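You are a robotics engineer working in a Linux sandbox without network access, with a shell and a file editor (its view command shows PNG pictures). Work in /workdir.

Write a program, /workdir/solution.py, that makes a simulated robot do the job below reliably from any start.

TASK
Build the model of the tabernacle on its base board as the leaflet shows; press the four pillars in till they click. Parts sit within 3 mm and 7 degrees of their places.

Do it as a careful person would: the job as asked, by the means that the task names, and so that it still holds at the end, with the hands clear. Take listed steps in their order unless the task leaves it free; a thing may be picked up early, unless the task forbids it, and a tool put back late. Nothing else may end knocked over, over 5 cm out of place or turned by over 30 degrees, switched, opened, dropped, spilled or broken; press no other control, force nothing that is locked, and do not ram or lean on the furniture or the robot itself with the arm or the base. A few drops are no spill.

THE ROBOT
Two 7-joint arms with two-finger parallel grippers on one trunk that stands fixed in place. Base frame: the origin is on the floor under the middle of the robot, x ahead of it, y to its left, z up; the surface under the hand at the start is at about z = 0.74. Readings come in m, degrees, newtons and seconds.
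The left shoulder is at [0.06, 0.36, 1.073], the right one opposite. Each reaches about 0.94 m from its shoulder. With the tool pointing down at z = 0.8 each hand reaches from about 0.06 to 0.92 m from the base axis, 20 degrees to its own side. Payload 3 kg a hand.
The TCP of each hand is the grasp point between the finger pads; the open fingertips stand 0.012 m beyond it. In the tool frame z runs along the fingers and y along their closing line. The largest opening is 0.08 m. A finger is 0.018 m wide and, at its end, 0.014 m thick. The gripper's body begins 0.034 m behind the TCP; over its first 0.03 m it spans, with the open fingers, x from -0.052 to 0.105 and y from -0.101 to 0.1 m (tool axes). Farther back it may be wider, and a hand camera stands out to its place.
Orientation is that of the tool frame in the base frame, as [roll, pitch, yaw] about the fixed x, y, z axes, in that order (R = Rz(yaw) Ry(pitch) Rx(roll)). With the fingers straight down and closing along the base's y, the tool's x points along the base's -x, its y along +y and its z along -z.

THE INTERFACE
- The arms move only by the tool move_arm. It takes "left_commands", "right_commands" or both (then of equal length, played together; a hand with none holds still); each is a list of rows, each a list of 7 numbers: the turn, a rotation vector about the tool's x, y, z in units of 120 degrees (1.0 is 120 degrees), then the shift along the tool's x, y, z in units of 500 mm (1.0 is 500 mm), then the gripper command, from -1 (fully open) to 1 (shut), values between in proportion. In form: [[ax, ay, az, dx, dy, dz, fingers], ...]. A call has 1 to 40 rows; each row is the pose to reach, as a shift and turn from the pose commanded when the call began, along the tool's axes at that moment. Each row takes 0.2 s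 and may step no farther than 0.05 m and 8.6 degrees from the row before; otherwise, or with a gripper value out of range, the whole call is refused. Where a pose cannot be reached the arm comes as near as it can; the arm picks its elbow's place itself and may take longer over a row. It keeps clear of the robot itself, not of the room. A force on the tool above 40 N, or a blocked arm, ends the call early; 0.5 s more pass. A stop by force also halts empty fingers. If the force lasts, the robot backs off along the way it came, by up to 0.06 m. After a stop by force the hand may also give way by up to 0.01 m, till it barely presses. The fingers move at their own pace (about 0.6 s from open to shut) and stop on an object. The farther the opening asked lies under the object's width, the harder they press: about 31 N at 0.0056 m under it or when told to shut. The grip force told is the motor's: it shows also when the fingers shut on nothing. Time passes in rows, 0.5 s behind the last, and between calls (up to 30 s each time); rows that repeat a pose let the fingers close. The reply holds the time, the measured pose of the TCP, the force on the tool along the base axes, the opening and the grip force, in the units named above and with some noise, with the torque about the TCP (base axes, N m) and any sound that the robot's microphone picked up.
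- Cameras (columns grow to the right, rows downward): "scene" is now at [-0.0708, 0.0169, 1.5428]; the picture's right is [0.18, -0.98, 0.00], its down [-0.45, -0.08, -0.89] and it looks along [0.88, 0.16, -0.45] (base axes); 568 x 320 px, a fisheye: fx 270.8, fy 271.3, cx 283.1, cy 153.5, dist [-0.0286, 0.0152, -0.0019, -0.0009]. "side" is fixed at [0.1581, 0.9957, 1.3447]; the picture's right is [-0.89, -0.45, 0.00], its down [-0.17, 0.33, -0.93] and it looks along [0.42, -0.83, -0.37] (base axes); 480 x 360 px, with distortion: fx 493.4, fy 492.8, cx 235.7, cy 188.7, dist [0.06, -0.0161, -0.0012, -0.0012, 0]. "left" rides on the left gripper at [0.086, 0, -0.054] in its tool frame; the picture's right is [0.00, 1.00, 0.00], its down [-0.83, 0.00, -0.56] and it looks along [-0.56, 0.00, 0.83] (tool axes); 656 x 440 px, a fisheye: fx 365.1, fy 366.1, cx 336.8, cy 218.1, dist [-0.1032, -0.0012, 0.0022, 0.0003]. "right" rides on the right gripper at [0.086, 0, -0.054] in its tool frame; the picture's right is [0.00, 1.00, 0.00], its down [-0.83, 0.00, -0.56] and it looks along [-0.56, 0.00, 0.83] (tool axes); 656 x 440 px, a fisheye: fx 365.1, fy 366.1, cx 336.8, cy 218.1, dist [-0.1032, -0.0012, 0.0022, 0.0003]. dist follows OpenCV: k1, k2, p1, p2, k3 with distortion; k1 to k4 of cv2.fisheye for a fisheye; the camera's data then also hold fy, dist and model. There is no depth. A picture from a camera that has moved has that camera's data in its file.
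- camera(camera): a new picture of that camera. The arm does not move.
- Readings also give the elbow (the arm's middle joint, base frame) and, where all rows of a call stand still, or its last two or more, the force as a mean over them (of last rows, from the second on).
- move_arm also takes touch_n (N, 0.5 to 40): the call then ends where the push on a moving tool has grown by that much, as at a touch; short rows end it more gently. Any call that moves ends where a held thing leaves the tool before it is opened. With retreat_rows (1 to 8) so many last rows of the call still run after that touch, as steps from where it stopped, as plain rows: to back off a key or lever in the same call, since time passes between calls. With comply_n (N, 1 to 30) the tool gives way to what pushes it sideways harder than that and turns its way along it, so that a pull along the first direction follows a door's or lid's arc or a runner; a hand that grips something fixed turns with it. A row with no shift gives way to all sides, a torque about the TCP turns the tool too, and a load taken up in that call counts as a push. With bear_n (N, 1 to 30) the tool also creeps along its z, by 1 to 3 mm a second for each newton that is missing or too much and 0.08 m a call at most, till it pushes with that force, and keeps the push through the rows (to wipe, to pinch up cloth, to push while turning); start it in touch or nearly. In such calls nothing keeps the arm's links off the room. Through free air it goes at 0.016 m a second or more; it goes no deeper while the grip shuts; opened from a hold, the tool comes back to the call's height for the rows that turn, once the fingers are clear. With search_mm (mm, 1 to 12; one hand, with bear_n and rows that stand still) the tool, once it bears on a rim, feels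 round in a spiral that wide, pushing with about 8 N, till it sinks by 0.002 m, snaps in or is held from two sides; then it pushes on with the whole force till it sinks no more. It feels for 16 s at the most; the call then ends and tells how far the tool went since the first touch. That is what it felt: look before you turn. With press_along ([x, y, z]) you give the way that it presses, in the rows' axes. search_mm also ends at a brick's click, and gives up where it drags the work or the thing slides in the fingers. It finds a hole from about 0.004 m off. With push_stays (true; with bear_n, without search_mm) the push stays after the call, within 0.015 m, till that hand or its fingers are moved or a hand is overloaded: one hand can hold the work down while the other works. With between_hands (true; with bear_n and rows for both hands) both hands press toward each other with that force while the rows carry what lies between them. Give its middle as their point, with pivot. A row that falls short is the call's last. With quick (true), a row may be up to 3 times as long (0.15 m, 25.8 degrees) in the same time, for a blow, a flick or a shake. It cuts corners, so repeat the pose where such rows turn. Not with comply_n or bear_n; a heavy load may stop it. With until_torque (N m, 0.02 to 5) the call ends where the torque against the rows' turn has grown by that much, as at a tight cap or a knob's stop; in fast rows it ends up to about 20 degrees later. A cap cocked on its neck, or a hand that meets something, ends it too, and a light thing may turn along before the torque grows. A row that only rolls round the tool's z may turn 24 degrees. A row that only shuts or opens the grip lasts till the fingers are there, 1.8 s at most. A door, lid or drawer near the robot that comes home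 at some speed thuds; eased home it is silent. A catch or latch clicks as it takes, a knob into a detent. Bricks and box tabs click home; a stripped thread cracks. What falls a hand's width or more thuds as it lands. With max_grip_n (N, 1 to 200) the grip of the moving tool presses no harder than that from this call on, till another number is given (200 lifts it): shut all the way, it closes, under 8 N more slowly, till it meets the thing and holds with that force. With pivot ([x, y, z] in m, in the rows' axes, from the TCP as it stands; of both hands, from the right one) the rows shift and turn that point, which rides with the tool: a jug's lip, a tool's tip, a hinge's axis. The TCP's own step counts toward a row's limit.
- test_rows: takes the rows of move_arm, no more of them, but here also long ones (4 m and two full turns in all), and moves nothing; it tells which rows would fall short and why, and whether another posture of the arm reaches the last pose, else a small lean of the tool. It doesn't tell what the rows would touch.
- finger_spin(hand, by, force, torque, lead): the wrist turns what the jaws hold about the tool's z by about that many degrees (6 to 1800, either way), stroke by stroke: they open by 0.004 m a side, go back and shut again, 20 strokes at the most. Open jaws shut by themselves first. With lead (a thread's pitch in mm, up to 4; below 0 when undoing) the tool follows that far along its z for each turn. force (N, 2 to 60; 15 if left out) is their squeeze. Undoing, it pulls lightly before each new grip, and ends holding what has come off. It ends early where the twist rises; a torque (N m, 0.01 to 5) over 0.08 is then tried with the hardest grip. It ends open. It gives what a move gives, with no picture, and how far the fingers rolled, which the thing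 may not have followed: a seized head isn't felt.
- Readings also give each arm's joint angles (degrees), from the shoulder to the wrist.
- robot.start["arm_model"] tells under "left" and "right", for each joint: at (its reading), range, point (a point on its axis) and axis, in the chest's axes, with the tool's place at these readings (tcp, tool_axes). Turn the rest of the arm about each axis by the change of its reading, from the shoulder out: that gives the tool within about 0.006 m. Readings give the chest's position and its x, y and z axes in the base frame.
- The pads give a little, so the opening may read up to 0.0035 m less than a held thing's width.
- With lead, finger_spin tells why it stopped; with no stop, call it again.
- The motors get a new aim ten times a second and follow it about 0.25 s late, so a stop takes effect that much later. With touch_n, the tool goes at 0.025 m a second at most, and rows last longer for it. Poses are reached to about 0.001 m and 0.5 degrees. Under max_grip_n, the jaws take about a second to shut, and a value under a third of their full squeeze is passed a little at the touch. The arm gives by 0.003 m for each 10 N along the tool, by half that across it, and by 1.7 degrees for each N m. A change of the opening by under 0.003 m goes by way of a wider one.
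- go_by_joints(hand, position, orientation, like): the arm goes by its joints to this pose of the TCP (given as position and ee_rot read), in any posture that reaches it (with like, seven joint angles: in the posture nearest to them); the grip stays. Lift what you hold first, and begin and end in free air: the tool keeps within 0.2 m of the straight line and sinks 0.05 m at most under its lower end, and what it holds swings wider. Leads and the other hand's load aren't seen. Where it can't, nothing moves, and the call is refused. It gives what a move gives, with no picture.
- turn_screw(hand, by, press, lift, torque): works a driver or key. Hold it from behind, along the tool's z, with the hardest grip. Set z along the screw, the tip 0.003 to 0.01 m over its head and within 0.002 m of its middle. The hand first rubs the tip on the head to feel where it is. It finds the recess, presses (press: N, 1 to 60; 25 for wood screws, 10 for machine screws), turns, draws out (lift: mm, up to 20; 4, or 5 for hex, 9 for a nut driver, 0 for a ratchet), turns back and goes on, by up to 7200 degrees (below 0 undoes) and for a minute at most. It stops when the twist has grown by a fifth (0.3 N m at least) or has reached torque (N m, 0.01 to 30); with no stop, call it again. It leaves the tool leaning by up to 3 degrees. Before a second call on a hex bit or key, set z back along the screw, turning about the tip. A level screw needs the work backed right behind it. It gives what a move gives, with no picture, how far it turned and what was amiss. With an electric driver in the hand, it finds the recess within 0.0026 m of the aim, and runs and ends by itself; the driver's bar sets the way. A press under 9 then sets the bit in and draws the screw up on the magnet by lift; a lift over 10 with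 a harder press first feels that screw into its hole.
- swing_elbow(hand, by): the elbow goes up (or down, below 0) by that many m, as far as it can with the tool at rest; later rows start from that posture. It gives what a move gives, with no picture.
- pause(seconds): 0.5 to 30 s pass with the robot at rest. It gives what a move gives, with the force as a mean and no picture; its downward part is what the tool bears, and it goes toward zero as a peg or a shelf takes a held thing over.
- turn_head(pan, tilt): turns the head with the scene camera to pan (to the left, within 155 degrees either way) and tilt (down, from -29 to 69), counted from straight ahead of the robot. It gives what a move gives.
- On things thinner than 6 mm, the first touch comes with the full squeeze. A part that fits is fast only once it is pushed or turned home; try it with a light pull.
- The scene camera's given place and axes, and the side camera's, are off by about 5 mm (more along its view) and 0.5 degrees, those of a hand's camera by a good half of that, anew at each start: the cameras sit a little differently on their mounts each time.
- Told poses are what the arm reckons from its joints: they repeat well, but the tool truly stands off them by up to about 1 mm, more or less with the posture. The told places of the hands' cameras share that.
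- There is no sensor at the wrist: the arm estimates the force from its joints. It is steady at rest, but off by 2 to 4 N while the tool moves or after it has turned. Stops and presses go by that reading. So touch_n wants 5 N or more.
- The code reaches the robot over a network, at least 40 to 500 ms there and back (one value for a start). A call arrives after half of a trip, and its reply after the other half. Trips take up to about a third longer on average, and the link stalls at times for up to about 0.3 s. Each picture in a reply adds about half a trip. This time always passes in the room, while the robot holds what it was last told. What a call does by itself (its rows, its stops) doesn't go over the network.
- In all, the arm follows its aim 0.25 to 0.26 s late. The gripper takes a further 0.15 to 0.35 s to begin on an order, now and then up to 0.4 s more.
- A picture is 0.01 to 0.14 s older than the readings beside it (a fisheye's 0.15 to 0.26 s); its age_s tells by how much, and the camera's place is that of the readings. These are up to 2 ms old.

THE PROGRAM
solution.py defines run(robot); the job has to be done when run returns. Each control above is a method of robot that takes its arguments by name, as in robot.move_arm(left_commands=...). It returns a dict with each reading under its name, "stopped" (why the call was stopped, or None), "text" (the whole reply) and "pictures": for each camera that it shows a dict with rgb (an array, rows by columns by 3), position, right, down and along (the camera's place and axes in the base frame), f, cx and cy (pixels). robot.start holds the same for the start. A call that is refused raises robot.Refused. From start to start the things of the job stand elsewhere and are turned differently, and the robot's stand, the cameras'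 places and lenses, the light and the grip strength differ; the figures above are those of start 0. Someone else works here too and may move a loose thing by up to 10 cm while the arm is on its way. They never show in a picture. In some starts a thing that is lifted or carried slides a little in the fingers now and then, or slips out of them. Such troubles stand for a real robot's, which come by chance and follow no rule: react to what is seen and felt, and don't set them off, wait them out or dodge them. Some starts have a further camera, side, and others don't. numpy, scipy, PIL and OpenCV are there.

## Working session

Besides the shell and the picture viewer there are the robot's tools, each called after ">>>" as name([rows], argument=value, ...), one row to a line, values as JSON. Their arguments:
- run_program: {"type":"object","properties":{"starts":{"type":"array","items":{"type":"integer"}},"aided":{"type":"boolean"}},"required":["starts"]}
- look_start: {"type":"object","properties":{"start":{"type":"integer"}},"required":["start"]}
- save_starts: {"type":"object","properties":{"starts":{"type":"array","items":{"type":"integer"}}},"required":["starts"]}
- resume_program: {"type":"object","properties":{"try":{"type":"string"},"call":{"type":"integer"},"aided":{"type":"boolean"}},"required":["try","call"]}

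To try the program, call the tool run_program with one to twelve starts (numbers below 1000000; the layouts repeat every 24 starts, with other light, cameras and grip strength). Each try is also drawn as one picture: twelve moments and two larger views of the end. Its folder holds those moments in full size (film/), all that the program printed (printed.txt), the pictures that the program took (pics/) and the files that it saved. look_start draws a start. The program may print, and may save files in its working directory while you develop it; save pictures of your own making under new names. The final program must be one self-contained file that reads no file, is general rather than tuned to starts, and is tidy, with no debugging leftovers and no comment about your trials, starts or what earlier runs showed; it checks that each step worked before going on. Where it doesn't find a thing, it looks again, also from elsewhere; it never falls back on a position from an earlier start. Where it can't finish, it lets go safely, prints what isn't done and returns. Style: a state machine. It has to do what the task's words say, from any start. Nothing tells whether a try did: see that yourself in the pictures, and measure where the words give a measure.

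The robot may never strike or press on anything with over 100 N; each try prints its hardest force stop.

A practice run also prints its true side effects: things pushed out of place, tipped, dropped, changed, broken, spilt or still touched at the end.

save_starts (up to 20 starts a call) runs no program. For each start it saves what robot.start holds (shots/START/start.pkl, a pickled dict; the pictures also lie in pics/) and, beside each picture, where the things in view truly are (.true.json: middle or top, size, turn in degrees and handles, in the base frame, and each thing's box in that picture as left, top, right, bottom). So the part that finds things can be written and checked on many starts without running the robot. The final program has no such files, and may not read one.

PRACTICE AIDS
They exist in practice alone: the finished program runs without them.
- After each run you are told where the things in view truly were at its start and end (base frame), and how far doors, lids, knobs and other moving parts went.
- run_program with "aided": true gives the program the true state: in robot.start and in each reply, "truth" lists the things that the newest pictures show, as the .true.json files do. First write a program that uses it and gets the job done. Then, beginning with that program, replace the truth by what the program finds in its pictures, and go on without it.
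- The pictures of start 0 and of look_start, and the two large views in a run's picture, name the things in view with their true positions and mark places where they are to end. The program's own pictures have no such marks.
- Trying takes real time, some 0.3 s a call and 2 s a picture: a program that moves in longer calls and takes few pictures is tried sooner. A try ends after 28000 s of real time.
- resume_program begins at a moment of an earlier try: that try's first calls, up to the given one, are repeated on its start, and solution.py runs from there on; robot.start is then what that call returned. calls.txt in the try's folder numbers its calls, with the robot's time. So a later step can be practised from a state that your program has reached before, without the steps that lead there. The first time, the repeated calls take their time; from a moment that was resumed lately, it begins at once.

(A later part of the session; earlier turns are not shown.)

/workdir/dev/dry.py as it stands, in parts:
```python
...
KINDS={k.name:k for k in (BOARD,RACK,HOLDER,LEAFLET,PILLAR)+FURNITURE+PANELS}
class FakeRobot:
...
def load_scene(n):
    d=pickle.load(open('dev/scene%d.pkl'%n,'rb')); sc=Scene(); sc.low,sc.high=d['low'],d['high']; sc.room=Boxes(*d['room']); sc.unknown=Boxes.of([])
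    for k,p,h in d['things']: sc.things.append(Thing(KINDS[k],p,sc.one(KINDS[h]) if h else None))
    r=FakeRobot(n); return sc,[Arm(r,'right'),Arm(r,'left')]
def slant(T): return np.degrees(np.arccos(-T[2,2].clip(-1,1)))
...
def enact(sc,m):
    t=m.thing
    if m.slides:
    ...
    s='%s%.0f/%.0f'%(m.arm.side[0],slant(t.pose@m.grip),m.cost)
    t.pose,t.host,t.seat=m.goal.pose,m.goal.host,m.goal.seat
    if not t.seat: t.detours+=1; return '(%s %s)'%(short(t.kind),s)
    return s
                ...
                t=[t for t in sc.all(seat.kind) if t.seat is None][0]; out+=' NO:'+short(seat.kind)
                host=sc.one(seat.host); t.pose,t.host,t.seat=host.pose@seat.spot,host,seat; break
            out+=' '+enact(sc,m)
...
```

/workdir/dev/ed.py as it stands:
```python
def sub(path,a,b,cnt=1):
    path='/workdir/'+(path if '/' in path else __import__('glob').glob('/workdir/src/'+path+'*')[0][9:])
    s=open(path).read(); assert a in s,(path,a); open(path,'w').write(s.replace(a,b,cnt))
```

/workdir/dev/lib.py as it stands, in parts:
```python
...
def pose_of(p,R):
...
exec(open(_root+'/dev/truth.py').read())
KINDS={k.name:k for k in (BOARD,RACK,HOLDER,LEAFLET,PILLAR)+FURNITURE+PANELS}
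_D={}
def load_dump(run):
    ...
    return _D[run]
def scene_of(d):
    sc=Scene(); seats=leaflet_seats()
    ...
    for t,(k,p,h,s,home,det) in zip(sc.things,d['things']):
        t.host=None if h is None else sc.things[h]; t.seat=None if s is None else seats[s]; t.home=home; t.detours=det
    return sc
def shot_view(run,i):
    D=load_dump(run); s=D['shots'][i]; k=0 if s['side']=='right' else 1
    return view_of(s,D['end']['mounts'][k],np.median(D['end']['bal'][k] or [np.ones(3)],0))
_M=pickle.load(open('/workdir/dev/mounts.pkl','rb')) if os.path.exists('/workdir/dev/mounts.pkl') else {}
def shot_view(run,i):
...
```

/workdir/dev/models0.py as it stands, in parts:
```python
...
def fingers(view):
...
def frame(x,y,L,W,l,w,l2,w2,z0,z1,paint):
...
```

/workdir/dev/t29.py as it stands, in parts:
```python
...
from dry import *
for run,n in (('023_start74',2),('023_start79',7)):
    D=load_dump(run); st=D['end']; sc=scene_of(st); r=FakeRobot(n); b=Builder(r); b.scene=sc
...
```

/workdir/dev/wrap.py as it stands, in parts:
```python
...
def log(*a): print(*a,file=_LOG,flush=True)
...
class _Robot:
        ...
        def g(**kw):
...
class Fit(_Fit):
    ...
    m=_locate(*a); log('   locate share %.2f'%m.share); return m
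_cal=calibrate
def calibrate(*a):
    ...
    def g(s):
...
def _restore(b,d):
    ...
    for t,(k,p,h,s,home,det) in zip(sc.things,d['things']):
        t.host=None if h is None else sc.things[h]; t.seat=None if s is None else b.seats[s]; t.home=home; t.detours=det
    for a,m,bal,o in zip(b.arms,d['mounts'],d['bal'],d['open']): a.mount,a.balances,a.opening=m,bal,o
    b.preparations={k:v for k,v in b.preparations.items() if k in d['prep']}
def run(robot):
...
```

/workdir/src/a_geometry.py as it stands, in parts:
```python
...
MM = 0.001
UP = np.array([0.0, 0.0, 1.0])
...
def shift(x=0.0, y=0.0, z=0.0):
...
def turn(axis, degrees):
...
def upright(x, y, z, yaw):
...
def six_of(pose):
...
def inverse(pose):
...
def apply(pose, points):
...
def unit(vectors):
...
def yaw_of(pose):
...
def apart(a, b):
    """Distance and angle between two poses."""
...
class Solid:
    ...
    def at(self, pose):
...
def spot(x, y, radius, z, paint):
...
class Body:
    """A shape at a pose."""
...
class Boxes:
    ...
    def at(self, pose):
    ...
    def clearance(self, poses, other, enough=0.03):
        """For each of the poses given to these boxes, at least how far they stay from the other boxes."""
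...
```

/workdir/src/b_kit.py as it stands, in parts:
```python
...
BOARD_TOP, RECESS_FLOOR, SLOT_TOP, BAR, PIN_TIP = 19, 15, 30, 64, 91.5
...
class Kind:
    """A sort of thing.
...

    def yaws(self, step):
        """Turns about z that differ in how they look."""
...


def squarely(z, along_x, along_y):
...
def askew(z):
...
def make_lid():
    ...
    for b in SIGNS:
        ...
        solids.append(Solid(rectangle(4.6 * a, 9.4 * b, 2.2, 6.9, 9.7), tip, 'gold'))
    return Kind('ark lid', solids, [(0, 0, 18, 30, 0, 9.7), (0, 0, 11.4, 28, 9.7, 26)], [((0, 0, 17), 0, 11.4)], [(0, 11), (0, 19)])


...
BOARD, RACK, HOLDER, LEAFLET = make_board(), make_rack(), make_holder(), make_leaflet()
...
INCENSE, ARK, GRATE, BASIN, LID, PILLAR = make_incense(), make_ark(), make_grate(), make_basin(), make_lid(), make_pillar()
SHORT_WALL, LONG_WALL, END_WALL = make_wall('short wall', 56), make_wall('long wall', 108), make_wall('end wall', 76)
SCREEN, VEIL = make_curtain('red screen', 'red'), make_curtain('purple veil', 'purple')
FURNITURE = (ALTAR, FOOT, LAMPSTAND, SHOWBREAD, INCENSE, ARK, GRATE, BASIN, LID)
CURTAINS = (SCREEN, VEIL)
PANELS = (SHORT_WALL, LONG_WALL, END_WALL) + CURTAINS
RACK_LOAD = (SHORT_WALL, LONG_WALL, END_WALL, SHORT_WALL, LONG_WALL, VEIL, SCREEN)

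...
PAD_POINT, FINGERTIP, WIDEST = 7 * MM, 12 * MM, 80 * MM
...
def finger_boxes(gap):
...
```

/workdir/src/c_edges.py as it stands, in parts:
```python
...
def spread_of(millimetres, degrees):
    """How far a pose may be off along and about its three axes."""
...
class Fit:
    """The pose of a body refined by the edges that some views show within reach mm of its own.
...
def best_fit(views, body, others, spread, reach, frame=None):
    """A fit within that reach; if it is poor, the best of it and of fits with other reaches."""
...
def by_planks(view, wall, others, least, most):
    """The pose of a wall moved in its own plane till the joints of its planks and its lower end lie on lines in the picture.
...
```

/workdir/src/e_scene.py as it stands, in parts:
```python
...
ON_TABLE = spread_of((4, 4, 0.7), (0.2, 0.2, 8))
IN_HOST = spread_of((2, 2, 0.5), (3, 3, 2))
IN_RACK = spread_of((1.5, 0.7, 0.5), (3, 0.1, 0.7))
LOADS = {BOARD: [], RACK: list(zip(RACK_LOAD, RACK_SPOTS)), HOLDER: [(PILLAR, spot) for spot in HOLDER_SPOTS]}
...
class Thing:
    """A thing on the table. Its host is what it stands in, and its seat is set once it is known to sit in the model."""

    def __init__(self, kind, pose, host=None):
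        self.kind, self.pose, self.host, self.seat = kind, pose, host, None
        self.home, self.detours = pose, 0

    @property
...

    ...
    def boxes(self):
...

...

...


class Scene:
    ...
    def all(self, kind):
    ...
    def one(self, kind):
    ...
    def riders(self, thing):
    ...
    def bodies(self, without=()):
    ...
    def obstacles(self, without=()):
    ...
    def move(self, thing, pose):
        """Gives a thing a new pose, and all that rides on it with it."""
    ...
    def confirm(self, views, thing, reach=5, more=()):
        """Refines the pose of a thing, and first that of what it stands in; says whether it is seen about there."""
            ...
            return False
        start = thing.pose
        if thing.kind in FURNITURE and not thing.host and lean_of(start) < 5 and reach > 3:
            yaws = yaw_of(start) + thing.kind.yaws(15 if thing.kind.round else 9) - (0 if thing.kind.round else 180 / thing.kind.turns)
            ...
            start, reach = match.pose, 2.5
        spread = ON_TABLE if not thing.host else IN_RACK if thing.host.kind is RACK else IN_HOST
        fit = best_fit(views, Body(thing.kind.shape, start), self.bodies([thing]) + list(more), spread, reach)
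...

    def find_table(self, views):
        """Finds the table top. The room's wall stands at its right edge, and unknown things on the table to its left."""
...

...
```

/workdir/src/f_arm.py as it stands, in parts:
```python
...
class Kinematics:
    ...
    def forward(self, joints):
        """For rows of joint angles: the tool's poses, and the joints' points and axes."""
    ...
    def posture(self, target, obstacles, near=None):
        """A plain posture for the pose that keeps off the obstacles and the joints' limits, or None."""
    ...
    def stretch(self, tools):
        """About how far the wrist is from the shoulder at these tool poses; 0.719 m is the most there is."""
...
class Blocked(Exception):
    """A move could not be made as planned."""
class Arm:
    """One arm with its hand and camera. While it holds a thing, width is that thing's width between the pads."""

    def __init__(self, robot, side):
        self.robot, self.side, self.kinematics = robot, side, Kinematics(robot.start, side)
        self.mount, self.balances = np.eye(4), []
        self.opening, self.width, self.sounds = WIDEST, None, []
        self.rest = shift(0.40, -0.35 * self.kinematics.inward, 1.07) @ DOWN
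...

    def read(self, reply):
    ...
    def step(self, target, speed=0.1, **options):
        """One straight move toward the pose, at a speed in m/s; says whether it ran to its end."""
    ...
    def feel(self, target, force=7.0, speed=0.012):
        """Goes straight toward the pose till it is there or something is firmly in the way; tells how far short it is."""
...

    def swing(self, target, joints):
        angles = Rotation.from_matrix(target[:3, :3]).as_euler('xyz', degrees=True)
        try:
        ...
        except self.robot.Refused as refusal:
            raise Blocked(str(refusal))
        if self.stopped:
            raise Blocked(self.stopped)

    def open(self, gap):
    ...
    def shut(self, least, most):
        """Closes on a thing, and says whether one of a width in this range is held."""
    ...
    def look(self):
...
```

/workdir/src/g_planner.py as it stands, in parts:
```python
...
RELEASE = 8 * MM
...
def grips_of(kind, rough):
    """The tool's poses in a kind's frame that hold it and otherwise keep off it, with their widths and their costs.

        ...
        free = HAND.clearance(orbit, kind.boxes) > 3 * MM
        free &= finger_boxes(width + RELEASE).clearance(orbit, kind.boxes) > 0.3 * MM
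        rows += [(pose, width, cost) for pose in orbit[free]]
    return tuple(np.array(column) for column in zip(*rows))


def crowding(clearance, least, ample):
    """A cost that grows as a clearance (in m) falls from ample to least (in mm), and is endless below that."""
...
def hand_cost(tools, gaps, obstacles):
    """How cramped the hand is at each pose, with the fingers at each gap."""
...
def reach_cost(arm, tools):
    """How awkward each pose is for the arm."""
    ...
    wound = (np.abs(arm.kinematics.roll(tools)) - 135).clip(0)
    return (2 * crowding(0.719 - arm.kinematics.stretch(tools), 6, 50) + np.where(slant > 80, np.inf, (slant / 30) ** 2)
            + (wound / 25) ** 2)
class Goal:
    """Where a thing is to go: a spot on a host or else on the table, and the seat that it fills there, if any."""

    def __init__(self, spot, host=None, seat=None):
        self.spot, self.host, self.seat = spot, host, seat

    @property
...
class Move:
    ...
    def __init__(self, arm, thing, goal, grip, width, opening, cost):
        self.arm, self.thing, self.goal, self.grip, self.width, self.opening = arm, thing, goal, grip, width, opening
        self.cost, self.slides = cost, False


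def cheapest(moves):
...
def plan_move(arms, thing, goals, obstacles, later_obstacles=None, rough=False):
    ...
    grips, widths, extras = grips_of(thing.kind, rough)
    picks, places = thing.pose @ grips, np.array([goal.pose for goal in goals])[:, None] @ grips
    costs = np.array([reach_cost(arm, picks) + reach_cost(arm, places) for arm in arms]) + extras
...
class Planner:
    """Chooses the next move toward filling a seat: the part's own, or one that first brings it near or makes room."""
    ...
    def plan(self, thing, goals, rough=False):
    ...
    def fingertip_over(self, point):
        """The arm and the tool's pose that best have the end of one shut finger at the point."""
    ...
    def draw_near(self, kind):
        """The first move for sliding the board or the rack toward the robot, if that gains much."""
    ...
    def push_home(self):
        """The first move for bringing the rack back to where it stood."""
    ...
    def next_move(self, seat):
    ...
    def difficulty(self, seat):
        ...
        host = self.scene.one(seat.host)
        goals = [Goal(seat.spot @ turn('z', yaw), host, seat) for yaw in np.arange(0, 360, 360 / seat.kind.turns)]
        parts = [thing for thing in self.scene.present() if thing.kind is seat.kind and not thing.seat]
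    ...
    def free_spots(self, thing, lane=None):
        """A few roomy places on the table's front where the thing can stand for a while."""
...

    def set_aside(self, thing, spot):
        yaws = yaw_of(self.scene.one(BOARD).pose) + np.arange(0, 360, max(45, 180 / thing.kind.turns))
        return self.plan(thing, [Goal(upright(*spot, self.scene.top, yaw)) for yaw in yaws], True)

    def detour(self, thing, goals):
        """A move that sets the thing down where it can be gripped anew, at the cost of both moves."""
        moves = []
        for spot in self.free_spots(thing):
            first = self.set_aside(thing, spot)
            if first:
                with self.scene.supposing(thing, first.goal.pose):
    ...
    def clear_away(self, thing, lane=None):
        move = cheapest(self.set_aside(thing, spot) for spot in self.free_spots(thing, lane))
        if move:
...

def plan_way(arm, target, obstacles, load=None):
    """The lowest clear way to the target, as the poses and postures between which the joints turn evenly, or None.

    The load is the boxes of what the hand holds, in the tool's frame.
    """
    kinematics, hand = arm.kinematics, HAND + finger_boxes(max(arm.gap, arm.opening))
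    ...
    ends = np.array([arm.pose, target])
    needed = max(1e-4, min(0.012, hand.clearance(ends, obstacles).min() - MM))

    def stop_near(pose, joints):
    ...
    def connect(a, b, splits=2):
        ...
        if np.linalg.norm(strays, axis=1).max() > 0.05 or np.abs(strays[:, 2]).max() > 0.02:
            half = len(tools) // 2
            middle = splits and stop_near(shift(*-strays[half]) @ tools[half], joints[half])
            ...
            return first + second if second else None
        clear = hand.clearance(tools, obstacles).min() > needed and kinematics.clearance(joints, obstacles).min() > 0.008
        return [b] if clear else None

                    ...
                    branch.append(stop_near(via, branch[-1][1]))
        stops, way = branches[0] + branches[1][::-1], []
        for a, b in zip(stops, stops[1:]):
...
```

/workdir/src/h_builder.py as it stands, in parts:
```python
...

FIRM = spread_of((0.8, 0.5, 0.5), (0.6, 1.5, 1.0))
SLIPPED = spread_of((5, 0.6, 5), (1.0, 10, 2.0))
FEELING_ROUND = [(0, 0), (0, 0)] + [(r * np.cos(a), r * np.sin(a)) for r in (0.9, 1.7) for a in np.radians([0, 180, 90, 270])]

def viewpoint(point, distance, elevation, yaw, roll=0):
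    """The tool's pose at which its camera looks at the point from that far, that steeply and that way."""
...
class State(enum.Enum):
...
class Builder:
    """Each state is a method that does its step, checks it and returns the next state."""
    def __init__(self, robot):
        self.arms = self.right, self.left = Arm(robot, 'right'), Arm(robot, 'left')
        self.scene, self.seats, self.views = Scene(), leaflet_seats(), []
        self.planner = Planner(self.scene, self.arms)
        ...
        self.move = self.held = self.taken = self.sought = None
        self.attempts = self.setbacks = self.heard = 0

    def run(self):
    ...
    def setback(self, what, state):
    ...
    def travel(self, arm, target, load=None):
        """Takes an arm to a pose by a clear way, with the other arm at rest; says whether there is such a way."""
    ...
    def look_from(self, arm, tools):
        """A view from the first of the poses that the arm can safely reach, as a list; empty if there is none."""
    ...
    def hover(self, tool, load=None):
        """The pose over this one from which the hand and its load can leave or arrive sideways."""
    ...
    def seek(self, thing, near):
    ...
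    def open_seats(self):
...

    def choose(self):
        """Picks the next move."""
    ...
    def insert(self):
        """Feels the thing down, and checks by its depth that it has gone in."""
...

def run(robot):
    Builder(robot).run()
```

```bash
cd /workdir; cat > /tmp/e1.py <<'EOF'
import sys; sys.path.insert(0,'/workdir/dev')
from ed import sub
sub('b', "CURTAINS = (SCREEN, VEIL)\nPANELS = (SHORT_WALL, LONG_WALL, END_WALL) + CURTAINS\n", "WALLS, CURTAINS = (SHORT_WALL, LONG_WALL, END_WALL), (SCREEN, VEIL)\n")
sub('b', "[((0, 0, 17), 0, 11.4)], [(0, 11), (0, 19)])", "grips, [(0, 11), (0, 19)])")
sub('b', "    return Kind('ark lid', solids,", "    grips = [((0, 0, z), 0, 11.4) for z in (17, 19.5)]\n    return Kind('ark lid', solids,")
# scene
sub('e', "IN_RACK = ", "SEATED = spread_of((1, 1, 0.3), (0.4, 0.4, 2))\nIN_RACK = ")
sub('e', '''    """A thing on the table. Its host is what it stands in, and its seat is set once it is known to sit in the model."""
''', '''    """A thing on the table. Its host is what it stands in, and its place is set once it is known to sit in the model.

    Grips that have failed on it are kept, so that others are tried first.
    """
''')
sub('e', '''        self.kind, self.pose, self.host, self.seat = kind, pose, host, None
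        self.home, self.detours = pose, 0
''', '''        self.kind, self.pose, self.host, self.place = kind, pose, host, None
        self.home, self.detours, self.failed_grips = pose, 0, []

    @property
    def seat(self):
        return self.place and self.place.seat
''')
sub('e', '''        start = thing.pose
        if thing.kind in FURNITURE and not''', '''        start = thing.place.pose if thing.place else thing.pose
        if thing.kind in FURNITURE and not''')
sub('e', "spread = ON_TABLE if not thing.host else IN_RACK", "spread = SEATED if thing.place else ON_TABLE if not thing.host else IN_RACK")
sub('e', '''    def find_table(self, views):''', '''    def sits(self, views, thing, pose):
        """Whether the views show a thing at this pose in its seat about as well as at any pose near it."""
        body, others = Body(thing.kind.shape, pose), self.bodies([thing])
        if thing.kind in WALLS:
            found, share = max((by_planks(view, body, others, -12, 2) for view in views), key=lambda pair: pair[1])
            if share > 0.5:
                return found[2, 3] - pose[2, 3] < 3 * MM and apart(found, pose)[1] < 3
        seated, free = Fit(views, body, others, SEATED, 1.8), best_fit(views, body, others, IN_HOST * (1, 1, 6, 2, 2, 2), 4)
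        return seated.quality > max(0.25, free.quality - 0.15)

    def find_table(self, views):''')
# planner
sub('g', '''        free &= finger_boxes(width + RELEASE).clearance(orbit, kind.boxes) > 0.3 * MM
        rows += [(pose, width, cost) for pose in orbit[free]]
''', '''        free &= finger_boxes(width + RELEASE).clearance(orbit, kind.boxes) > 0.3 * MM
        for pose in orbit[free]:
            x, y, z = apply(inverse(pose), kind.shape.points).T
            if np.all(np.abs(y[(np.abs(x) < 10 * MM) & (z > -8 * MM) & (z < FINGERTIP + 1.2 * MM)]) < width / 2 + 0.8 * MM):
                rows.append((pose, width, cost))
''')
sub('g', '''that hold it and otherwise keep off it, with''', '''whose pads hold it and that otherwise keep off it, with''')
sub('g', "arm.kinematics.stretch(tools), 6, 50)", "arm.kinematics.stretch(tools), 9, 50)")
sub('g', "        self.cost, self.slides = cost, False\n", "        self.cost, self.slides, self.way = cost, False, (goal.pose - thing.pose)[:3, 3]\n")
sub('g', '''    picks, places = thing.pose @ grips,''', '''    extras = extras + sum(3.0 * (np.abs(grips - grip).max((1, 2)) < 0.2) for grip in thing.failed_grips)
    picks, places = thing.pose @ grips,''')
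sub('g', '''    needed = max(1e-4, min(0.012, hand.clearance(ends, obstacles).min() - MM))
''', '''    room = hand.clearance(ends, obstacles) - 1.5 * MM
''')
sub('g', '''        clear = hand.clearance(tools, obstacles).min() > needed and kinematics''', '''        needed = (room + 0.08 * np.linalg.norm(tools[:, None, :2, 3] - ends[:, :2, 3], axis=2)).min(1).clip(None, 0.012)
        clear = np.all(hand.clearance(tools, obstacles) > needed) and kinematics''')
sub('g', '''    The load is the boxes of what the hand holds, in the tool's frame.
''', '''    The load is the boxes of what the hand holds, in the tool's frame. Near its ends the way may be as narrow as they are.
''')
# arm
sub('f', '''    def swing(self, target, joints):
''', '''    def swing(self, target, joints, splits=2):
        """Turns the joints evenly to a posture; where the robot refuses, it goes there in halves."""
''')
sub('f', '''            raise Blocked(str(refusal))
''', '''            if not splits:
                raise Blocked(str(refusal))
            half = (self.joints + joints) / 2
            self.swing(self.kinematics.forward(half[None])[0][0], half, splits - 1)
            self.swing(target, joints, splits - 1)
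''')
EOF
python3 /tmp/e1.py; grep -n "PANELS" -r src dev/*.py | cut -c1-80 | head -20; grep -n "\.seat\b" src/*.py | cut -c1-170
```

```text
dev/dry.py:3:KINDS={k.name:k for k in (BOARD,RACK,HOLDER,LEAFLET,PILLAR)+FURNITU
dev/lib.py:32:KINDS={k.name:k for k in (BOARD,RACK,HOLDER,LEAFLET,PILLAR)+FURNIT
dev/p5.py:130:sub('b','PANELS = (SHORT_WALL, LONG_WALL, END_WALL, SCREEN, VEIL)'
dev/t10.py:6:    B=[Body(k.shape,P) for k,P in true_bodies(s['truth']) if k in P
dev/t13.py:10:        if KINDS[st['things'][k][0]] not in PANELS: continue
dev/wrap.py:7:_KINDS={k.name:k for k in (BOARD,RACK,HOLDER,LEAFLET,PILLAR)+FURNI
src/e_scene.py:26:        return self.place and self.place.seat
src/g_planner.py:62:        self.spot, self.host, self.seat = spot, host, seat
src/g_planner.py:170:        parts = [thing for thing in self.scene.present() if thing.kind is seat.kind and not thing.seat]
src/g_planner.py:215:        parts = [thing.pose[:2, 3] for thing in scene.present() if thing.kind is seat.kind and not thing.seat]
src/h_builder.py:183:        return [seat for seat in self.seats if all(thing.seat is not seat for thing in self.scene.things)]
src/h_builder.py:226:        if thing.kind is not RACK and not arm.shut(move.width if move.goal.seat else 0, move.width):
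src/h_builder.py:233:        thing.pose = thing.host = thing.seat = None
src/h_builder.py:288:        if not self.move.goal.seat:
src/h_builder.py:295:        arm, above = self.move.arm, 3 * MM + self.move.goal.seat.depth
src/h_builder.py:307:        move, arm, seat = self.move, self.move.arm, self.move.goal.seat
src/h_builder.py:335:        arm.move(self.aim(self.move.goal.seat.depth + 3 * MM), 0.02)
src/h_builder.py:348:        if not self.scene.confirm([move.arm.look()], thing, 2.5 if move.goal.seat else 5):
src/h_builder.py:351:        if not move.goal.seat:
src/h_builder.py:354:            thing.seat, thing.pose = move.goal.seat, move.goal.pose
src/h_builder.py:384:            for _ in range(3 if pillar.seat else 0):
```

```bash
cd /workdir; export OMP_NUM_THREADS=1 OPENBLAS_NUM_THREADS=1; 
sed -i 's/FURNITURE+PANELS/FURNITURE+WALLS+CURTAINS/' dev/dry.py dev/lib.py dev/wrap.py
python3 - <<'EOF'
import sys; sys.path.insert(0,'/workdir/dev')
from ed import sub
sub('dev/lib.py',"t.seat=None if s is None else seats[s]; t.home=home; t.detours=det","t.home=home; t.detours=det\n    for t,(k,p,h,s,home,det) in zip(sc.things,d['things']):\n        if s is not None: t.place=place_of(t,seats[s])")
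sub('dev/lib.py',"def scene_of(d):","def place_of(t,seat):\n    return min((Goal(seat.spot@turn('z',y),t.host,seat) for y in np.arange(0,360,360/t.kind.turns)),key=lambda g:apart(g.pose,t.pose)[1])\ndef scene_of(d):")
sub('dev/wrap.py',"t.seat=None if s is None else b.seats[s]; t.home=home; t.detours=det","t.home=home; t.detours=det\n    for t,(k,p,h,s,home,det) in zip(sc.things,d['things']):\n        if s is not None: t.place=min((Goal(b.seats[s].spot@turn('z',y),t.host,b.seats[s]) for y in np.arange(0,360,360/t.kind.turns)),key=lambda g:apart(g.pose,t.pose)[1])")
sub('dev/dry.py',"t.pose,t.host,t.seat=m.goal.pose,m.goal.host,m.goal.seat","t.pose,t.host,t.place=m.goal.pose,m.goal.host,m.goal if m.goal.seat else None")
sub('dev/dry.py',"t.pose,t.host,t.seat=host.pose@seat.spot,host,seat","t.pose,t.host,t.place=host.pose@seat.spot,host,Goal(seat.spot,host,seat)")
EOF
python3 dev/lg.py 023_start74 150 175 f | cut -c1-300
cat > dev/t30.py <<'EOF'
import sys; sys.path.insert(0,'dev')
from dry import *
src=open('src/g_planner.py').read(); src=src[src.index('def plan_way'):]
src=src.replace("            half = len(tools) // 2","            print('   stray',splits,np.linalg.norm(strays, axis=1).max().round(3),np.abs(strays[:, 2]).max().round(3))\n            half = len(tools) // 2").replace("        return [b] if clear","        print('   hand %.3f arm %.3f'%((hand.clearance(tools, obstacles)-needed).min(),kinematics.clearance(joints, obstacles).min()))\n        return [b] if clear").replace("        stops, way =","        print(rise,inset,[[x is not None for x in b] for b in branches],room)\n        stops, way =")
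exec(src)
D=load_dump('023_start74'); r=FakeRobot(2); b=Builder(r)
s=[s for s in D['shots'] if s['call']<=157][-1]; sc=b.scene=scene_of(D['ckpt'][157]); b.planner=Planner(sc,b.arms)
arm=b.right; arm.pose=pose_of(s['p'],s['R']); obs=sc.obstacles(); arm.joints=arm.kinematics.posture(arm.pose,obs); arm.gap=arm.opening=0.026
b.move=b.planner.next_move(b.seats[2]); T=b.hover(b.move.thing.pose@b.move.grip)
print(arm.pose[:3,3],np.degrees(arm.joints).round(),T[:3,3],np.degrees(arm.kinematics.posture(T,obs,arm.joints)).round())
print(plan_way(arm,T,obs) is not None)
EOF
python3 dev/t30.py | head -50
```

```text
RELEASE 153
CHECK 155 |p29 B r2 q0.85 [0.1 0.1 0] [0 0 0] n494; laver foot r2 q0.86 [0.6 -0.1 0] [-0.1 0.4 0] n82;
CHOOSE 157 => right showbread table seat cost 0.2 slant 5 open 30/52 at [627. -259. 740] to [817.4 -202. 756.] (0s);
APPROACH 157 SETBACK a move ended early: no clear way to the thing;
RECOVER 157
SEARCH 159 |p30 |p31 locate share 0.56;
CHOOSE 165 => right showbread table seat cost 0.2 slant 5 open 30/52 at [625. -258. 740] to [817.4 -202. 756.] (0s);
APPROACH 165 |p32 locate share 0.57; showbread table r2 q0.83 [0.2 -1.5 0.4] [0 0 -1.4] n163;
GRASP 169 |p33 showbread table r2 q0.78 [0 0.2 0.6] [0 0 0.2] n171; shut 29.3 for 30.0;
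[ 0.8   -0.295  0.81 ] [  3.  52.   2.  79.   2.  46. -59.] [ 0.627 -0.258  0.797] [ 12.  31.  -1. 120.  -9.  30. -75.]
0 0 [[True], [True]] [0.011 0.012]
   hand 0.000 arm 0.137
True
```

```bash
cd /workdir; grep -h "heard" runs/02*/log.txt | sed 's/.*heard/heard/' | sort | uniq -c; for r in 73 83; do python3 dev/lg.py 023_start$r 0 2000 s | grep -n "pop" | cut -c1-700; done
```

```text
      8 heard: pop
     26 heard: snap
      1 heard: snap, snap
22:699 left long wall seat cost 1.4 slant 5 [0.8 -0.1 11.2] [-0.2 0.2 9.] [1.3 0 10.9] [-0.9 -0.4 10.6] [-0.1 0.1 10.5] [0.3 -1.6 10.4] [1.2 -0.5 10] [-1.1 0.4 8.5] [-0.1 2.1 7.3] <call 823 heard: pop> [0.3 -1.6 7.6] !!SETBACK a move ended early: the long wall does not go in RECOVER826
23:762 left long wall seat cost 0.7 slant 0 [-0.7 -0.3 9.6] [0.6 0.2 11.2] [1.6 -0.1 11.6] [-1.2 0 9.2] [0.2 1.4 6.] [0 -1.2 12.4] [1.7 -0.6 12.7] [-1.7 -0.3 13.2] [0.6 2.1 11.6] [0.8 -2.1 12.3] !!SETBACK a move ended early: the long wall does not go in RECOVER888 <call 889 go_by_joints heard: pop>
```

```bash
cd /workdir; cat > /tmp/e2.py <<'EOF'
import sys; sys.path.insert(0,'/workdir/dev')
from ed import sub
sub('h', '''FIRM = spread_of((0.8, 0.5, 0.5), (0.6, 1.5, 1.0))
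SLIPPED = spread_of((5, 0.6, 5), (1.0, 10, 2.0))
''', '''FIRM = spread_of((0.8, 0.25, 0.5), (0.3, 0.7, 0.35))
SLIPPED = spread_of((3, 0.3, 3), (0.3, 6, 0.4))
''')
sub('h', '''        self.arms = self.right, self.left = Arm(robot, 'right'), Arm(robot, 'left')
''', '''        self.sounds = []
        self.arms = self.right, self.left = Arm(robot, 'right', self.sounds), Arm(robot, 'left', self.sounds)
''')
sub('h', "        self.attempts = self.setbacks = self.heard = 0\n", "        self.attempts = self.troubles = self.setbacks = self.heard = 0\n")
sub('f', "def __init__(self, robot, side):\n        self.robot", "def __init__(self, robot, side, sounds):\n        self.robot")
sub('f', "WIDEST, None, []", "WIDEST, None, sounds")
sub('f', '''    """One arm with its hand and camera. While it holds a thing, width is that thing's width between the pads."""
''', '''    """One arm with its hand and camera.

    While it holds a thing, width is that thing's width between the pads. Snaps and pops are added to the list of sounds.
    """
''')
s=open('/workdir/src/h_builder.py').read()
a=s.index('    def choose(self):'); b=s.index('def run(robot):')
new='''    def loose_pillars(self):
        """How many of the pillars in the board have been heard to spring out again."""
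        seated = sum(pillar.seat is not None for pillar in self.scene.all(PILLAR))
        return seated - self.sounds.count('snap') + self.sounds.count('pop')

    def choose(self):
        """Picks the next move."""
        scene, seats = self.scene, self.open_seats()
        for thing in scene.things:
            if thing.pose is None:
                return self.seek(thing, scene.one(BOARD).pose[:3, 3])
        if self.loose_pillars() > 0:
            return State.SECURE
        self.move, self.attempts, self.troubles = None, 0, 0
        if not seats:
            self.move = self.planner.push_home()
            return State.APPROACH if self.move else State.INSPECT
        if seats[0].step in self.preparations:
            self.move = self.planner.draw_near(self.preparations[seats[0].step])
        if not self.move:
            self.preparations.pop(seats[0].step, None)
            moves = (self.planner.next_move(seat) for seat in seats if seat.step == seats[0].step)
            self.move = next(filter(None, moves), None)
        return State.APPROACH if self.move else self.setback(f'no way is found to fit the {seats[0].kind.name}', State.FINISH)

    def approach(self):
        """Goes over the thing and sees that it is still there."""
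        arm, thing = self.move.arm, self.move.thing
        if not self.travel(arm, self.hover(thing.pose @ self.move.grip)):
            raise Blocked('no clear way to the thing')
        arm.open(self.move.opening)
        before = thing.pose
        if not self.scene.confirm([arm.look()], thing):
            return self.setback(f'the {thing.kind.name} is not where it was', self.seek(thing.root, before[:3, 3]))
        distance, angle = apart(before, thing.pose)
        return State.CHOOSE if distance > 5 * MM or angle > 10 else State.GRASP

    def grasp(self):
        """Lowers the open fingers round the thing, centres them by a close view and shuts them."""
        move, arm, thing = self.move, self.move.arm, self.move.thing
        tool = thing.pose @ move.grip
        arm.move(shift(z=arm.pose[2, 3] - tool[2, 3]) @ tool)
        arm.move(tool, 0.05)
        if not self.scene.confirm([arm.look()], thing, 2.5):
            arm.move(self.hover(tool))
            return self.setback(f'the {thing.kind.name} is not between the fingers', self.seek(thing.root, tool[:3, 3]))
        arm.move(thing.pose @ move.grip, 0.02, np.zeros(3))
        if thing.kind is not RACK and not arm.shut(move.width if move.goal.host else 0, move.width):
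            raise Blocked(f'the grip on the {thing.kind.name} is not as it should be')
        if move.slides:
            return State.SLIDE
        self.held = self.taken = inverse(move.grip)
        thing.pose = thing.host = thing.place = None
        return State.CARRY

    def slide(self):
        """Slides a stand over the table, lets go of it and sees where it has come to."""
        move, arm, stand = self.move, self.move.arm, self.move.thing.root
        start = arm.pose
        try:
            arm.move(shift(*move.way) @ start, 0.03)
        finally:
            self.scene.move(stand, shift(*(arm.pose - start)[:2, 3]) @ stand.pose)
        if stand is move.thing and stand.kind is RACK:
            arm.move(shift(*-0.005 * unit(move.way)) @ arm.pose)
        arm.open(move.width + RELEASE)
        arm.move(self.hover(arm.pose))
        if not self.scene.confirm([arm.look()], stand, 7):
            return self.seek(stand, stand.pose[:3, 3])
        self.preparations = {step: kind for step, kind in self.preparations.items()
                             if kind is not stand.kind or step > min([seat.step for seat in self.open_seats()], default=9)}
        return State.CHOOSE

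    def load(self):
        return self.move.thing.kind.boxes.at(self.held)

    def aim(self, above=0.0, aside=(0, 0)):
        """The tool's pose that has the held thing so high over its goal and so many mm beside it."""
        return shift(*np.multiply(aside, MM), above) @ self.move.goal.pose @ inverse(self.held)

    def height(self):
        return (self.move.arm.pose @ self.held - self.move.goal.pose)[2, 3]

    def lead_point(self):
        """The point of the held thing that meets its seat first, in the tool's frame."""
        return apply(self.held, (0, 0, BAR * MM if self.move.thing.kind in CURTAINS else 0))

    def sight_load(self):
        """Looks where the goal's host is and how the thing lies in the hand; it may have slid down in the fingers."""
        view, kind, host = self.move.arm.look(), self.move.thing.kind, self.move.goal.host
        body = Body(kind.shape, view.tool @ self.held)
        if host and not self.scene.confirm([view], host, 2.5, [body]):
            raise Blocked(f'the {host.kind.name} is not where it was')
        others = self.scene.bodies()
        if kind in WALLS:
            pose, share = by_planks(view, body, others, -4, 18)
            self.held = inverse(view.tool) @ pose if share > 0.5 else self.held
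            return
        fit = Fit([view], Body(kind.shape, view.tool @ self.taken), others, FIRM, 1.8, view.tool)
        if fit.quality < 0.7:
            slipped = max((Fit([view], Body(kind.shape, shift(z=-drop * MM) @ view.tool @ self.taken), others, SLIPPED, 3.5, view.tool)
                           for drop in (0, 4, 8, 12)), key=lambda other: other.quality)
            if slipped.quality > fit.quality + 0.12:
                fit, self.taken = slipped, inverse(view.tool) @ slipped.pose
        self.held = inverse(view.tool) @ fit.pose

    def carry(self):
        """Lifts the thing and brings it over its goal."""
        arm = self.move.arm
        arm.move(self.hover(arm.pose, self.load()), 0.06)
        if not self.travel(arm, self.hover(self.aim(), self.load()), self.load()):
            raise Blocked('no clear way to the goal')
        self.sight_load()
        return State.ALIGN if self.move.goal.host else State.INSERT

    def align(self):
        """Lowers the thing to just over its goal and sets it true there by sight."""
        arm, above = self.move.arm, 3 * MM + self.move.goal.depth
        for _ in range(3):
            arm.move(self.aim(max(above, self.height())), 0.05)
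            if self.height() > above + 2 * MM:
                arm.feel(self.aim(above), speed=0.025)
            self.sight_load()
            distance, angle = apart(arm.pose @ self.held, shift(z=above) @ self.move.goal.pose)
            if distance < 2.2 * MM and angle < 2:
                break
        return State.INSERT

    def insert(self):
        """Feels the thing down, and checks by its depth that it has gone in."""
        move, arm, kind = self.move, self.move.arm, self.move.thing.kind
        depth, aside = move.goal.depth, FEELING_ROUND[self.attempts % len(FEELING_ROUND)]
        if move.goal.host:
            arm.move(self.aim(depth + 2.5 * MM, aside), 0.03, self.lead_point())
        else:
            arm.move(self.aim(self.height()), 0.05)
        self.heard = len(self.sounds)
        hung = move.goal.seat and kind in CURTAINS
        arm.feel(shift(z=(depth - 2 * MM if hung else -4 * MM) - self.height()) @ arm.pose)
        if kind in WALLS:
            self.sight_load()
        height = self.height() + kind.shape.high[0] * abs((arm.pose @ self.held)[2, 0])
        if move.goal.seat and kind is PILLAR and height < depth - 2.2 * MM:
            return State.PRESS
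        if not move.goal.host or height < (depth - 0.8 * MM if hung else 0.45 * depth):
            return State.RELEASE
        self.attempts += 1
        if self.attempts % len(FEELING_ROUND) == 0:
            raise Blocked(f'the {kind.name} does not go in')
        arm.move(shift(z=max(3 * MM, depth + 3 * MM - self.height())) @ arm.pose, 0.02)
        return State.ALIGN

    def press(self):
        """Presses a pillar home till it clicks."""
        arm = self.move.arm
        home = shift(z=-10 * MM) @ arm.pose
        for force in (12, 18, 26):
            if self.sounds[self.heard:][-1:] == ['snap']:
                break
            arm.feel(home, force)
        if self.sounds[self.heard:][-1:] == ['snap']:
            return State.RELEASE
        self.attempts += 1
        arm.move(self.aim(self.move.goal.depth + 3 * MM), 0.02)
        return self.setback('the pillar has not clicked', State.ALIGN)

    def release(self):
        move, arm, thing = self.move, self.move.arm, self.move.thing
        arm.open(move.width + RELEASE)
        thing.pose, thing.host, self.held = move.goal.pose, move.goal.host, None
        arm.move(self.hover(arm.pose), 0.05)
        return State.CHECK

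    def check(self):
        """Sees that the thing has stayed where it was put."""
        goal, thing, views = self.move.goal, self.move.thing, [self.move.arm.look()]
        if goal.seat and self.scene.confirm(views, goal.host, 2.5) and self.scene.sits(views, thing, goal.pose):
            thing.pose, thing.place = goal.pose, goal
            return State.CHOOSE
        if not self.scene.confirm(views, thing):
            return self.setback(f'the {thing.kind.name} is not where it was put', self.seek(thing, thing.pose[:3, 3]))
        thing.detours += not goal.seat
        return self.setback(f'the {thing.kind.name} does not sit right', State.CHOOSE) if goal.seat else State.CHOOSE

    def recover(self):
        """After a move that went wrong: tries it again, puts away what is held, or rises and looks for the thing."""
        move, arm, thing = self.move, self.move.arm, self.move.thing
        thing.failed_grips.append(move.grip)
        self.troubles += 1
        if self.held is not None and arm.width:
            if self.troubles > 1:
                move.goal = self.planner.refuge(move)
            return State.CARRY if move.goal and self.troubles < 5 else State.FINISH
        near, self.held = arm.pose[:3, 3], None
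        arm.open(max(arm.opening, move.opening))
        arm.step(shift(z=0.06) @ arm.pose)
        return self.seek(thing if thing.pose is None else thing.root, near)

    def poke(self, point, force):
        """Presses straight down on a point with one shut fingertip."""
        arm, tool = self.planner.fingertip_over(point + 4 * MM * UP)
        if not arm or not self.travel(arm, shift(z=0.02) @ tool):
            raise Blocked('no clear way to press')
        arm.open(0.0)
        arm.move(tool, 0.05, np.zeros(3))
        start = arm.pose
        arm.step(shift(z=-10 * MM) @ start, 0.008, touch_n=force)
        arm.move(shift(z=0.02) @ start, 0.03)

    def secure(self):
        """Presses the pillars by their pins, from the last place of work on, till those that sprang out have clicked again."""
        pillars = sorted((pillar for pillar in self.scene.all(PILLAR) if pillar.seat),
                         key=lambda pillar: apart(pillar.pose, self.move.goal.pose)[0])
        for force, pillar in itertools.product((6, 9, 13), pillars):
            if self.loose_pillars() > 0:
                self.poke(apply(pillar.pose, (0, 0, PIN_TIP * MM)), force)
        if self.loose_pillars() > 0:
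            self.sounds += ['snap'] * self.loose_pillars()
            return self.setback('a pillar has not clicked again', State.CHOOSE)
        return State.CHOOSE

    def inspect(self):
        """Looks the finished model over from above."""
        scene, board, views = self.scene, self.scene.one(BOARD), []
        for u in (-0.11, 0.0, 0.11):
            x, y, _ = apply(board.pose, (u, 0, 0))
            views += self.look_from(self.right, [viewpoint(np.array([x, y, scene.top]), 0.26, elevation, 0) for elevation in (85, 75, 65)])
        scene.confirm(views, board)
        for thing in scene.things:
            if thing.place and not scene.sits(views, thing, thing.place.pose):
                print(f'the {thing.kind.name} is not seen in its seat')
        return State.FINISH

    def finish(self):
        """Sets down what is still held, takes the hands away and tells what is not done."""
        for arm in self.arms:
            with contextlib.suppress(Blocked, Dropped):
                if arm.width:
                    arm.feel(shift(z=self.scene.top - arm.pose[2, 3]) @ arm.pose, speed=0.025)
                    arm.open(arm.width + RELEASE)
                    arm.move(shift(z=0.08) @ arm.pose)
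                self.travel(arm, arm.rest)
        if self.open_seats():
            print('not done:', ', '.join(seat.kind.name for seat in self.open_seats()))


'''
open('/workdir/src/h_builder.py','w').write(s[:a]+new+s[b:])
sub('g', '''    """Where a thing is to go: a spot on a host or else on the table, and the seat that it fills there, if any."""

    def __init__(self, spot, host=None, seat=None):
        self.spot, self.host, self.seat = spot, host, seat
''', '''    """Where a thing is to go: a spot so deep in a host or else on the table, and the seat that it fills there, if any."""

    def __init__(self, spot, host=None, depth=0.0, seat=None):
        self.spot, self.host, self.depth, self.seat = spot, host, depth, seat
''')
sub('g', "Goal(seat.spot @ turn('z', yaw), host, seat) for yaw in np.arange(0, 360, 360 / seat.kind.turns)]", "Goal(spot, host, seat.depth, seat) for spot in seat.kind.alike(seat.spot)]")
sub('b', '''    def yaws(self, step):''', '''    def alike(self, pose):
        """The poses in which it is the same as in this one."""
        return [pose @ turn('z', yaw) for yaw in np.arange(0, 360, 360 / self.turns)]

    def yaws(self, step):''')
sub('g', '''    def set_aside(self, thing, spot):
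        yaws = yaw_of(self.scene.one(BOARD).pose) + np.arange(0, 360, max(45, 180 / thing.kind.turns))
        return self.plan(thing, [Goal(upright(*spot, self.scene.top, yaw)) for yaw in yaws], True)

    def detour(self, thing, goals):
        """A move that sets the thing down where it can be gripped anew, at the cost of both moves."""
        moves = []
        for spot in self.free_spots(thing):
            first = self.set_aside(thing, spot)
''', '''    def resting_places(self, thing, lane=None):
        """For each place where the thing can stand for a while, in its stand if it has one, the goals that turn it there."""
        scene, kind = self.scene, thing.kind
        if kind in FURNITURE:
            yaws = yaw_of(scene.one(BOARD).pose) + np.arange(0, 360, max(45, 180 / kind.turns))
            return [[Goal(upright(*spot, scene.top, yaw)) for yaw in yaws] for spot in self.free_spots(thing, lane)]
        stand, depth = (scene.one(HOLDER), 17.5 * MM) if kind is PILLAR else (scene.one(RACK), 8 * MM)
        taken = [other.pose for other in scene.riders(stand) if other is not thing and other is not stand]
        return [[Goal(turned, stand, depth) for turned in kind.alike(spot)] for load, spot in LOADS[stand.kind]
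                if (load in WALLS) == (kind in WALLS) and all(apart(stand.pose @ spot, pose)[0] > 0.015 for pose in taken)]

    def refuge(self, move):
        """The goal where the thing in the hand is best put away as it is held, or None."""
        goals, obstacles = sum(self.resting_places(move.thing), []), self.scene.obstacles()
        if not goals:
            return None
        tools = np.array([goal.pose @ move.grip for goal in goals])
        costs = reach_cost(move.arm, tools) + hand_cost(tools, np.full(len(tools), move.width + RELEASE), obstacles)
        return next((goals[index] for index in np.argsort(costs)[:np.isfinite(costs).sum()]
                     if move.arm.kinematics.posture(tools[index], obstacles) is not None), None)

    def detour(self, thing, goals):
        """A move that sets the thing down where it can be gripped anew, at the cost of both moves."""
        moves = []
        for place in self.resting_places(thing):
            first = self.plan(thing, place, True)
''')
sub('g', "cheapest(self.set_aside(thing, spot) for spot in self.free_spots(thing, lane))", "cheapest(self.plan(thing, place, True) for place in self.resting_places(thing, lane))")
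sub('dev/lib.py',"Goal(seat.spot@turn('z',y),t.host,seat)","Goal(seat.spot@turn('z',y),t.host,seat.depth,seat)")
sub('dev/wrap.py',"t.host,b.seats[s])","t.host,b.seats[s].depth,b.seats[s])")
sub('dev/dry.py',"Goal(seat.spot,host,seat)","Goal(seat.spot,host,seat.depth,seat)")
sub('dev/dry.py',"[Arm(r,'right'),Arm(r,'left')]","[Arm(r,'right',[]),Arm(r,'left',[])]")
sub('dev/wrap.py',"    b.preparations={k:v","    b.sounds+=['snap']*sum(t.seat is not None for t in sc.all(PILLAR))\n    b.preparations={k:v")
sub('dev/wrap.py',"_cal=calibrate","""_bp=by_planks
def by_planks(view,wall,*a):
    r=_bp(view,wall,*a); d=six_of(inverse(wall.pose)@r[0]); log('   planks x %.1f z %.1f tilt %.1f share %.2f'%(d[0]*1e3,d[2]*1e3,d[4],r[1])); return r
_cal=calibrate""")
EOF
python3 /tmp/e2.py; export OMP_NUM_THREADS=1 OPENBLAS_NUM_THREADS=1; python3 dev/build.py dev; timeout 500 python3 dev/dry.py "[0,4]"
```

```text
Traceback (most recent call last):
  File "/workdir/dev/dry.py", line 28, in <module>
    m=P.next_move(seat)
  File "/workdir/src/g_planner.py", line 159, in next_move
    for thing, pose, first in self.rearrangements(seat):
                              ~~~~~~~~~~~~~~~~~~~^^^^^^
  File "/workdir/src/g_planner.py", line 240, in rearrangements
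    move = self.slide(stand, pose)
  File "/workdir/src/g_planner.py", line 293, in slide
    move = plan_move(self.arms, handle, [goal], scene.obstacles([handle] + gone), later)
  File "/workdir/src/g_planner.py", line 87, in plan_move
    grips, widths, extras = grips_of(thing.kind, rough)
    ^^^^^^^^^^^^^^^^^^^^^
ValueError: not enough values to unpack (expected 3, got 0)
```

```bash
cd /workdir; python3 - <<'EOF'
import sys; sys.path.insert(0,'/workdir/dev')
from ed import sub
sub('g', '''            if np.all(np.abs(y[(np.abs(x) < 10 * MM) & (z > -8 * MM) & (z < FINGERTIP + 1.2 * MM)]) < width / 2 + 0.8 * MM):
''', '''            proud = np.abs(y[(np.abs(x) < 10 * MM) & (z > -8 * MM) & (z < FINGERTIP + 1.2 * MM)]) - width / 2
            if not np.any((proud > 0.8 * MM) & (proud < RELEASE)):
''')
EOF
export OMP_NUM_THREADS=1 OPENBLAS_NUM_THREADS=1; cat > /tmp/g.py <<'EOF'
import sys; sys.path.insert(0,'dev')
from dry import *
for k in KINDS.values():
    if k.grips:
        g,w,c=grips_of(k,False); t=np.degrees(np.arccos(-g[:,2,2].clip(-1,1)))
        print(k.name,len(g),[(round(x*1e3),int(t[w==x].max())) for x in np.unique(w)], len(grips_of(k,True)[0]))
EOF
python3 /tmp/g.py; python3 dev/build.py dev; timeout 500 python3 dev/dry.py "[0,4]"
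```

```text
base board 126 [(13, 25)] 126
panel rack 88 [(36, 180)] 88
pillar 1276 [(14, 135)] 1276
bronze altar 288 [(40, 180)] 10488
laver foot 1728 [(18, 180)] 5808
lampstand 144 [(4, 180)] 2160
showbread table 432 [(18, 180), (30, 180)] 3024
incense altar 288 [(16, 180)] 2880
ark 64 [(18, 4), (30, 70)] 2876
fire grate 264 [(16, 25)] 1556
laver basin 1728 [(32, 180)] 8064
ark lid 28 [(11, 25)] 2984
short wall 172 [(5, 105)] 172
long wall 56 [(5, 35)] 56
end wall 66 [(5, 89)] 66
red screen 38 [(14, 45)] 38
purple veil 38 [(14, 45)] 38
 0 r0/0 (ark r0/6) [RACK -123,2] (foot l35/9) r0/1 r0/3 r0/0 r0/2 r0/0 (grate r5/5) r0/1 r0/0 (lid r25/5) l5/1 [BOARD -42,-0] r5/0 r0/0 r0/0 r0/0 l10/1 r0/1 l0/1 l0/1 l0/1 l20/4 l0/0 [RACK 123,-2] 35s
 4 r0/0 r10/2 r5/1 r0/0 r10/3 (lamp r0/7) r0/0 r0/1 r10/3 r5/0 [BOARD -42,-0] r5/0 r0/0 r0/0 r0/0 [RACK -28,2] r5/1 r0/1 l0/1 l0/1 l5/1 [RACK -115,7] r5/2 r5/0 [RACK 143,-8] 3s
```

```bash
cd /workdir; python3 - <<'EOF'
import sys; sys.path.insert(0,'/workdir/dev')
from ed import sub
sub('b', "boxes, squarely(17, 18, 30), askew(21))", "boxes, squarely(17, 18, 30) + [((0, 0, 20), 0, 18)], askew(21))")
EOF
python3 dev/build.py dev
```

```text
(no output)
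```

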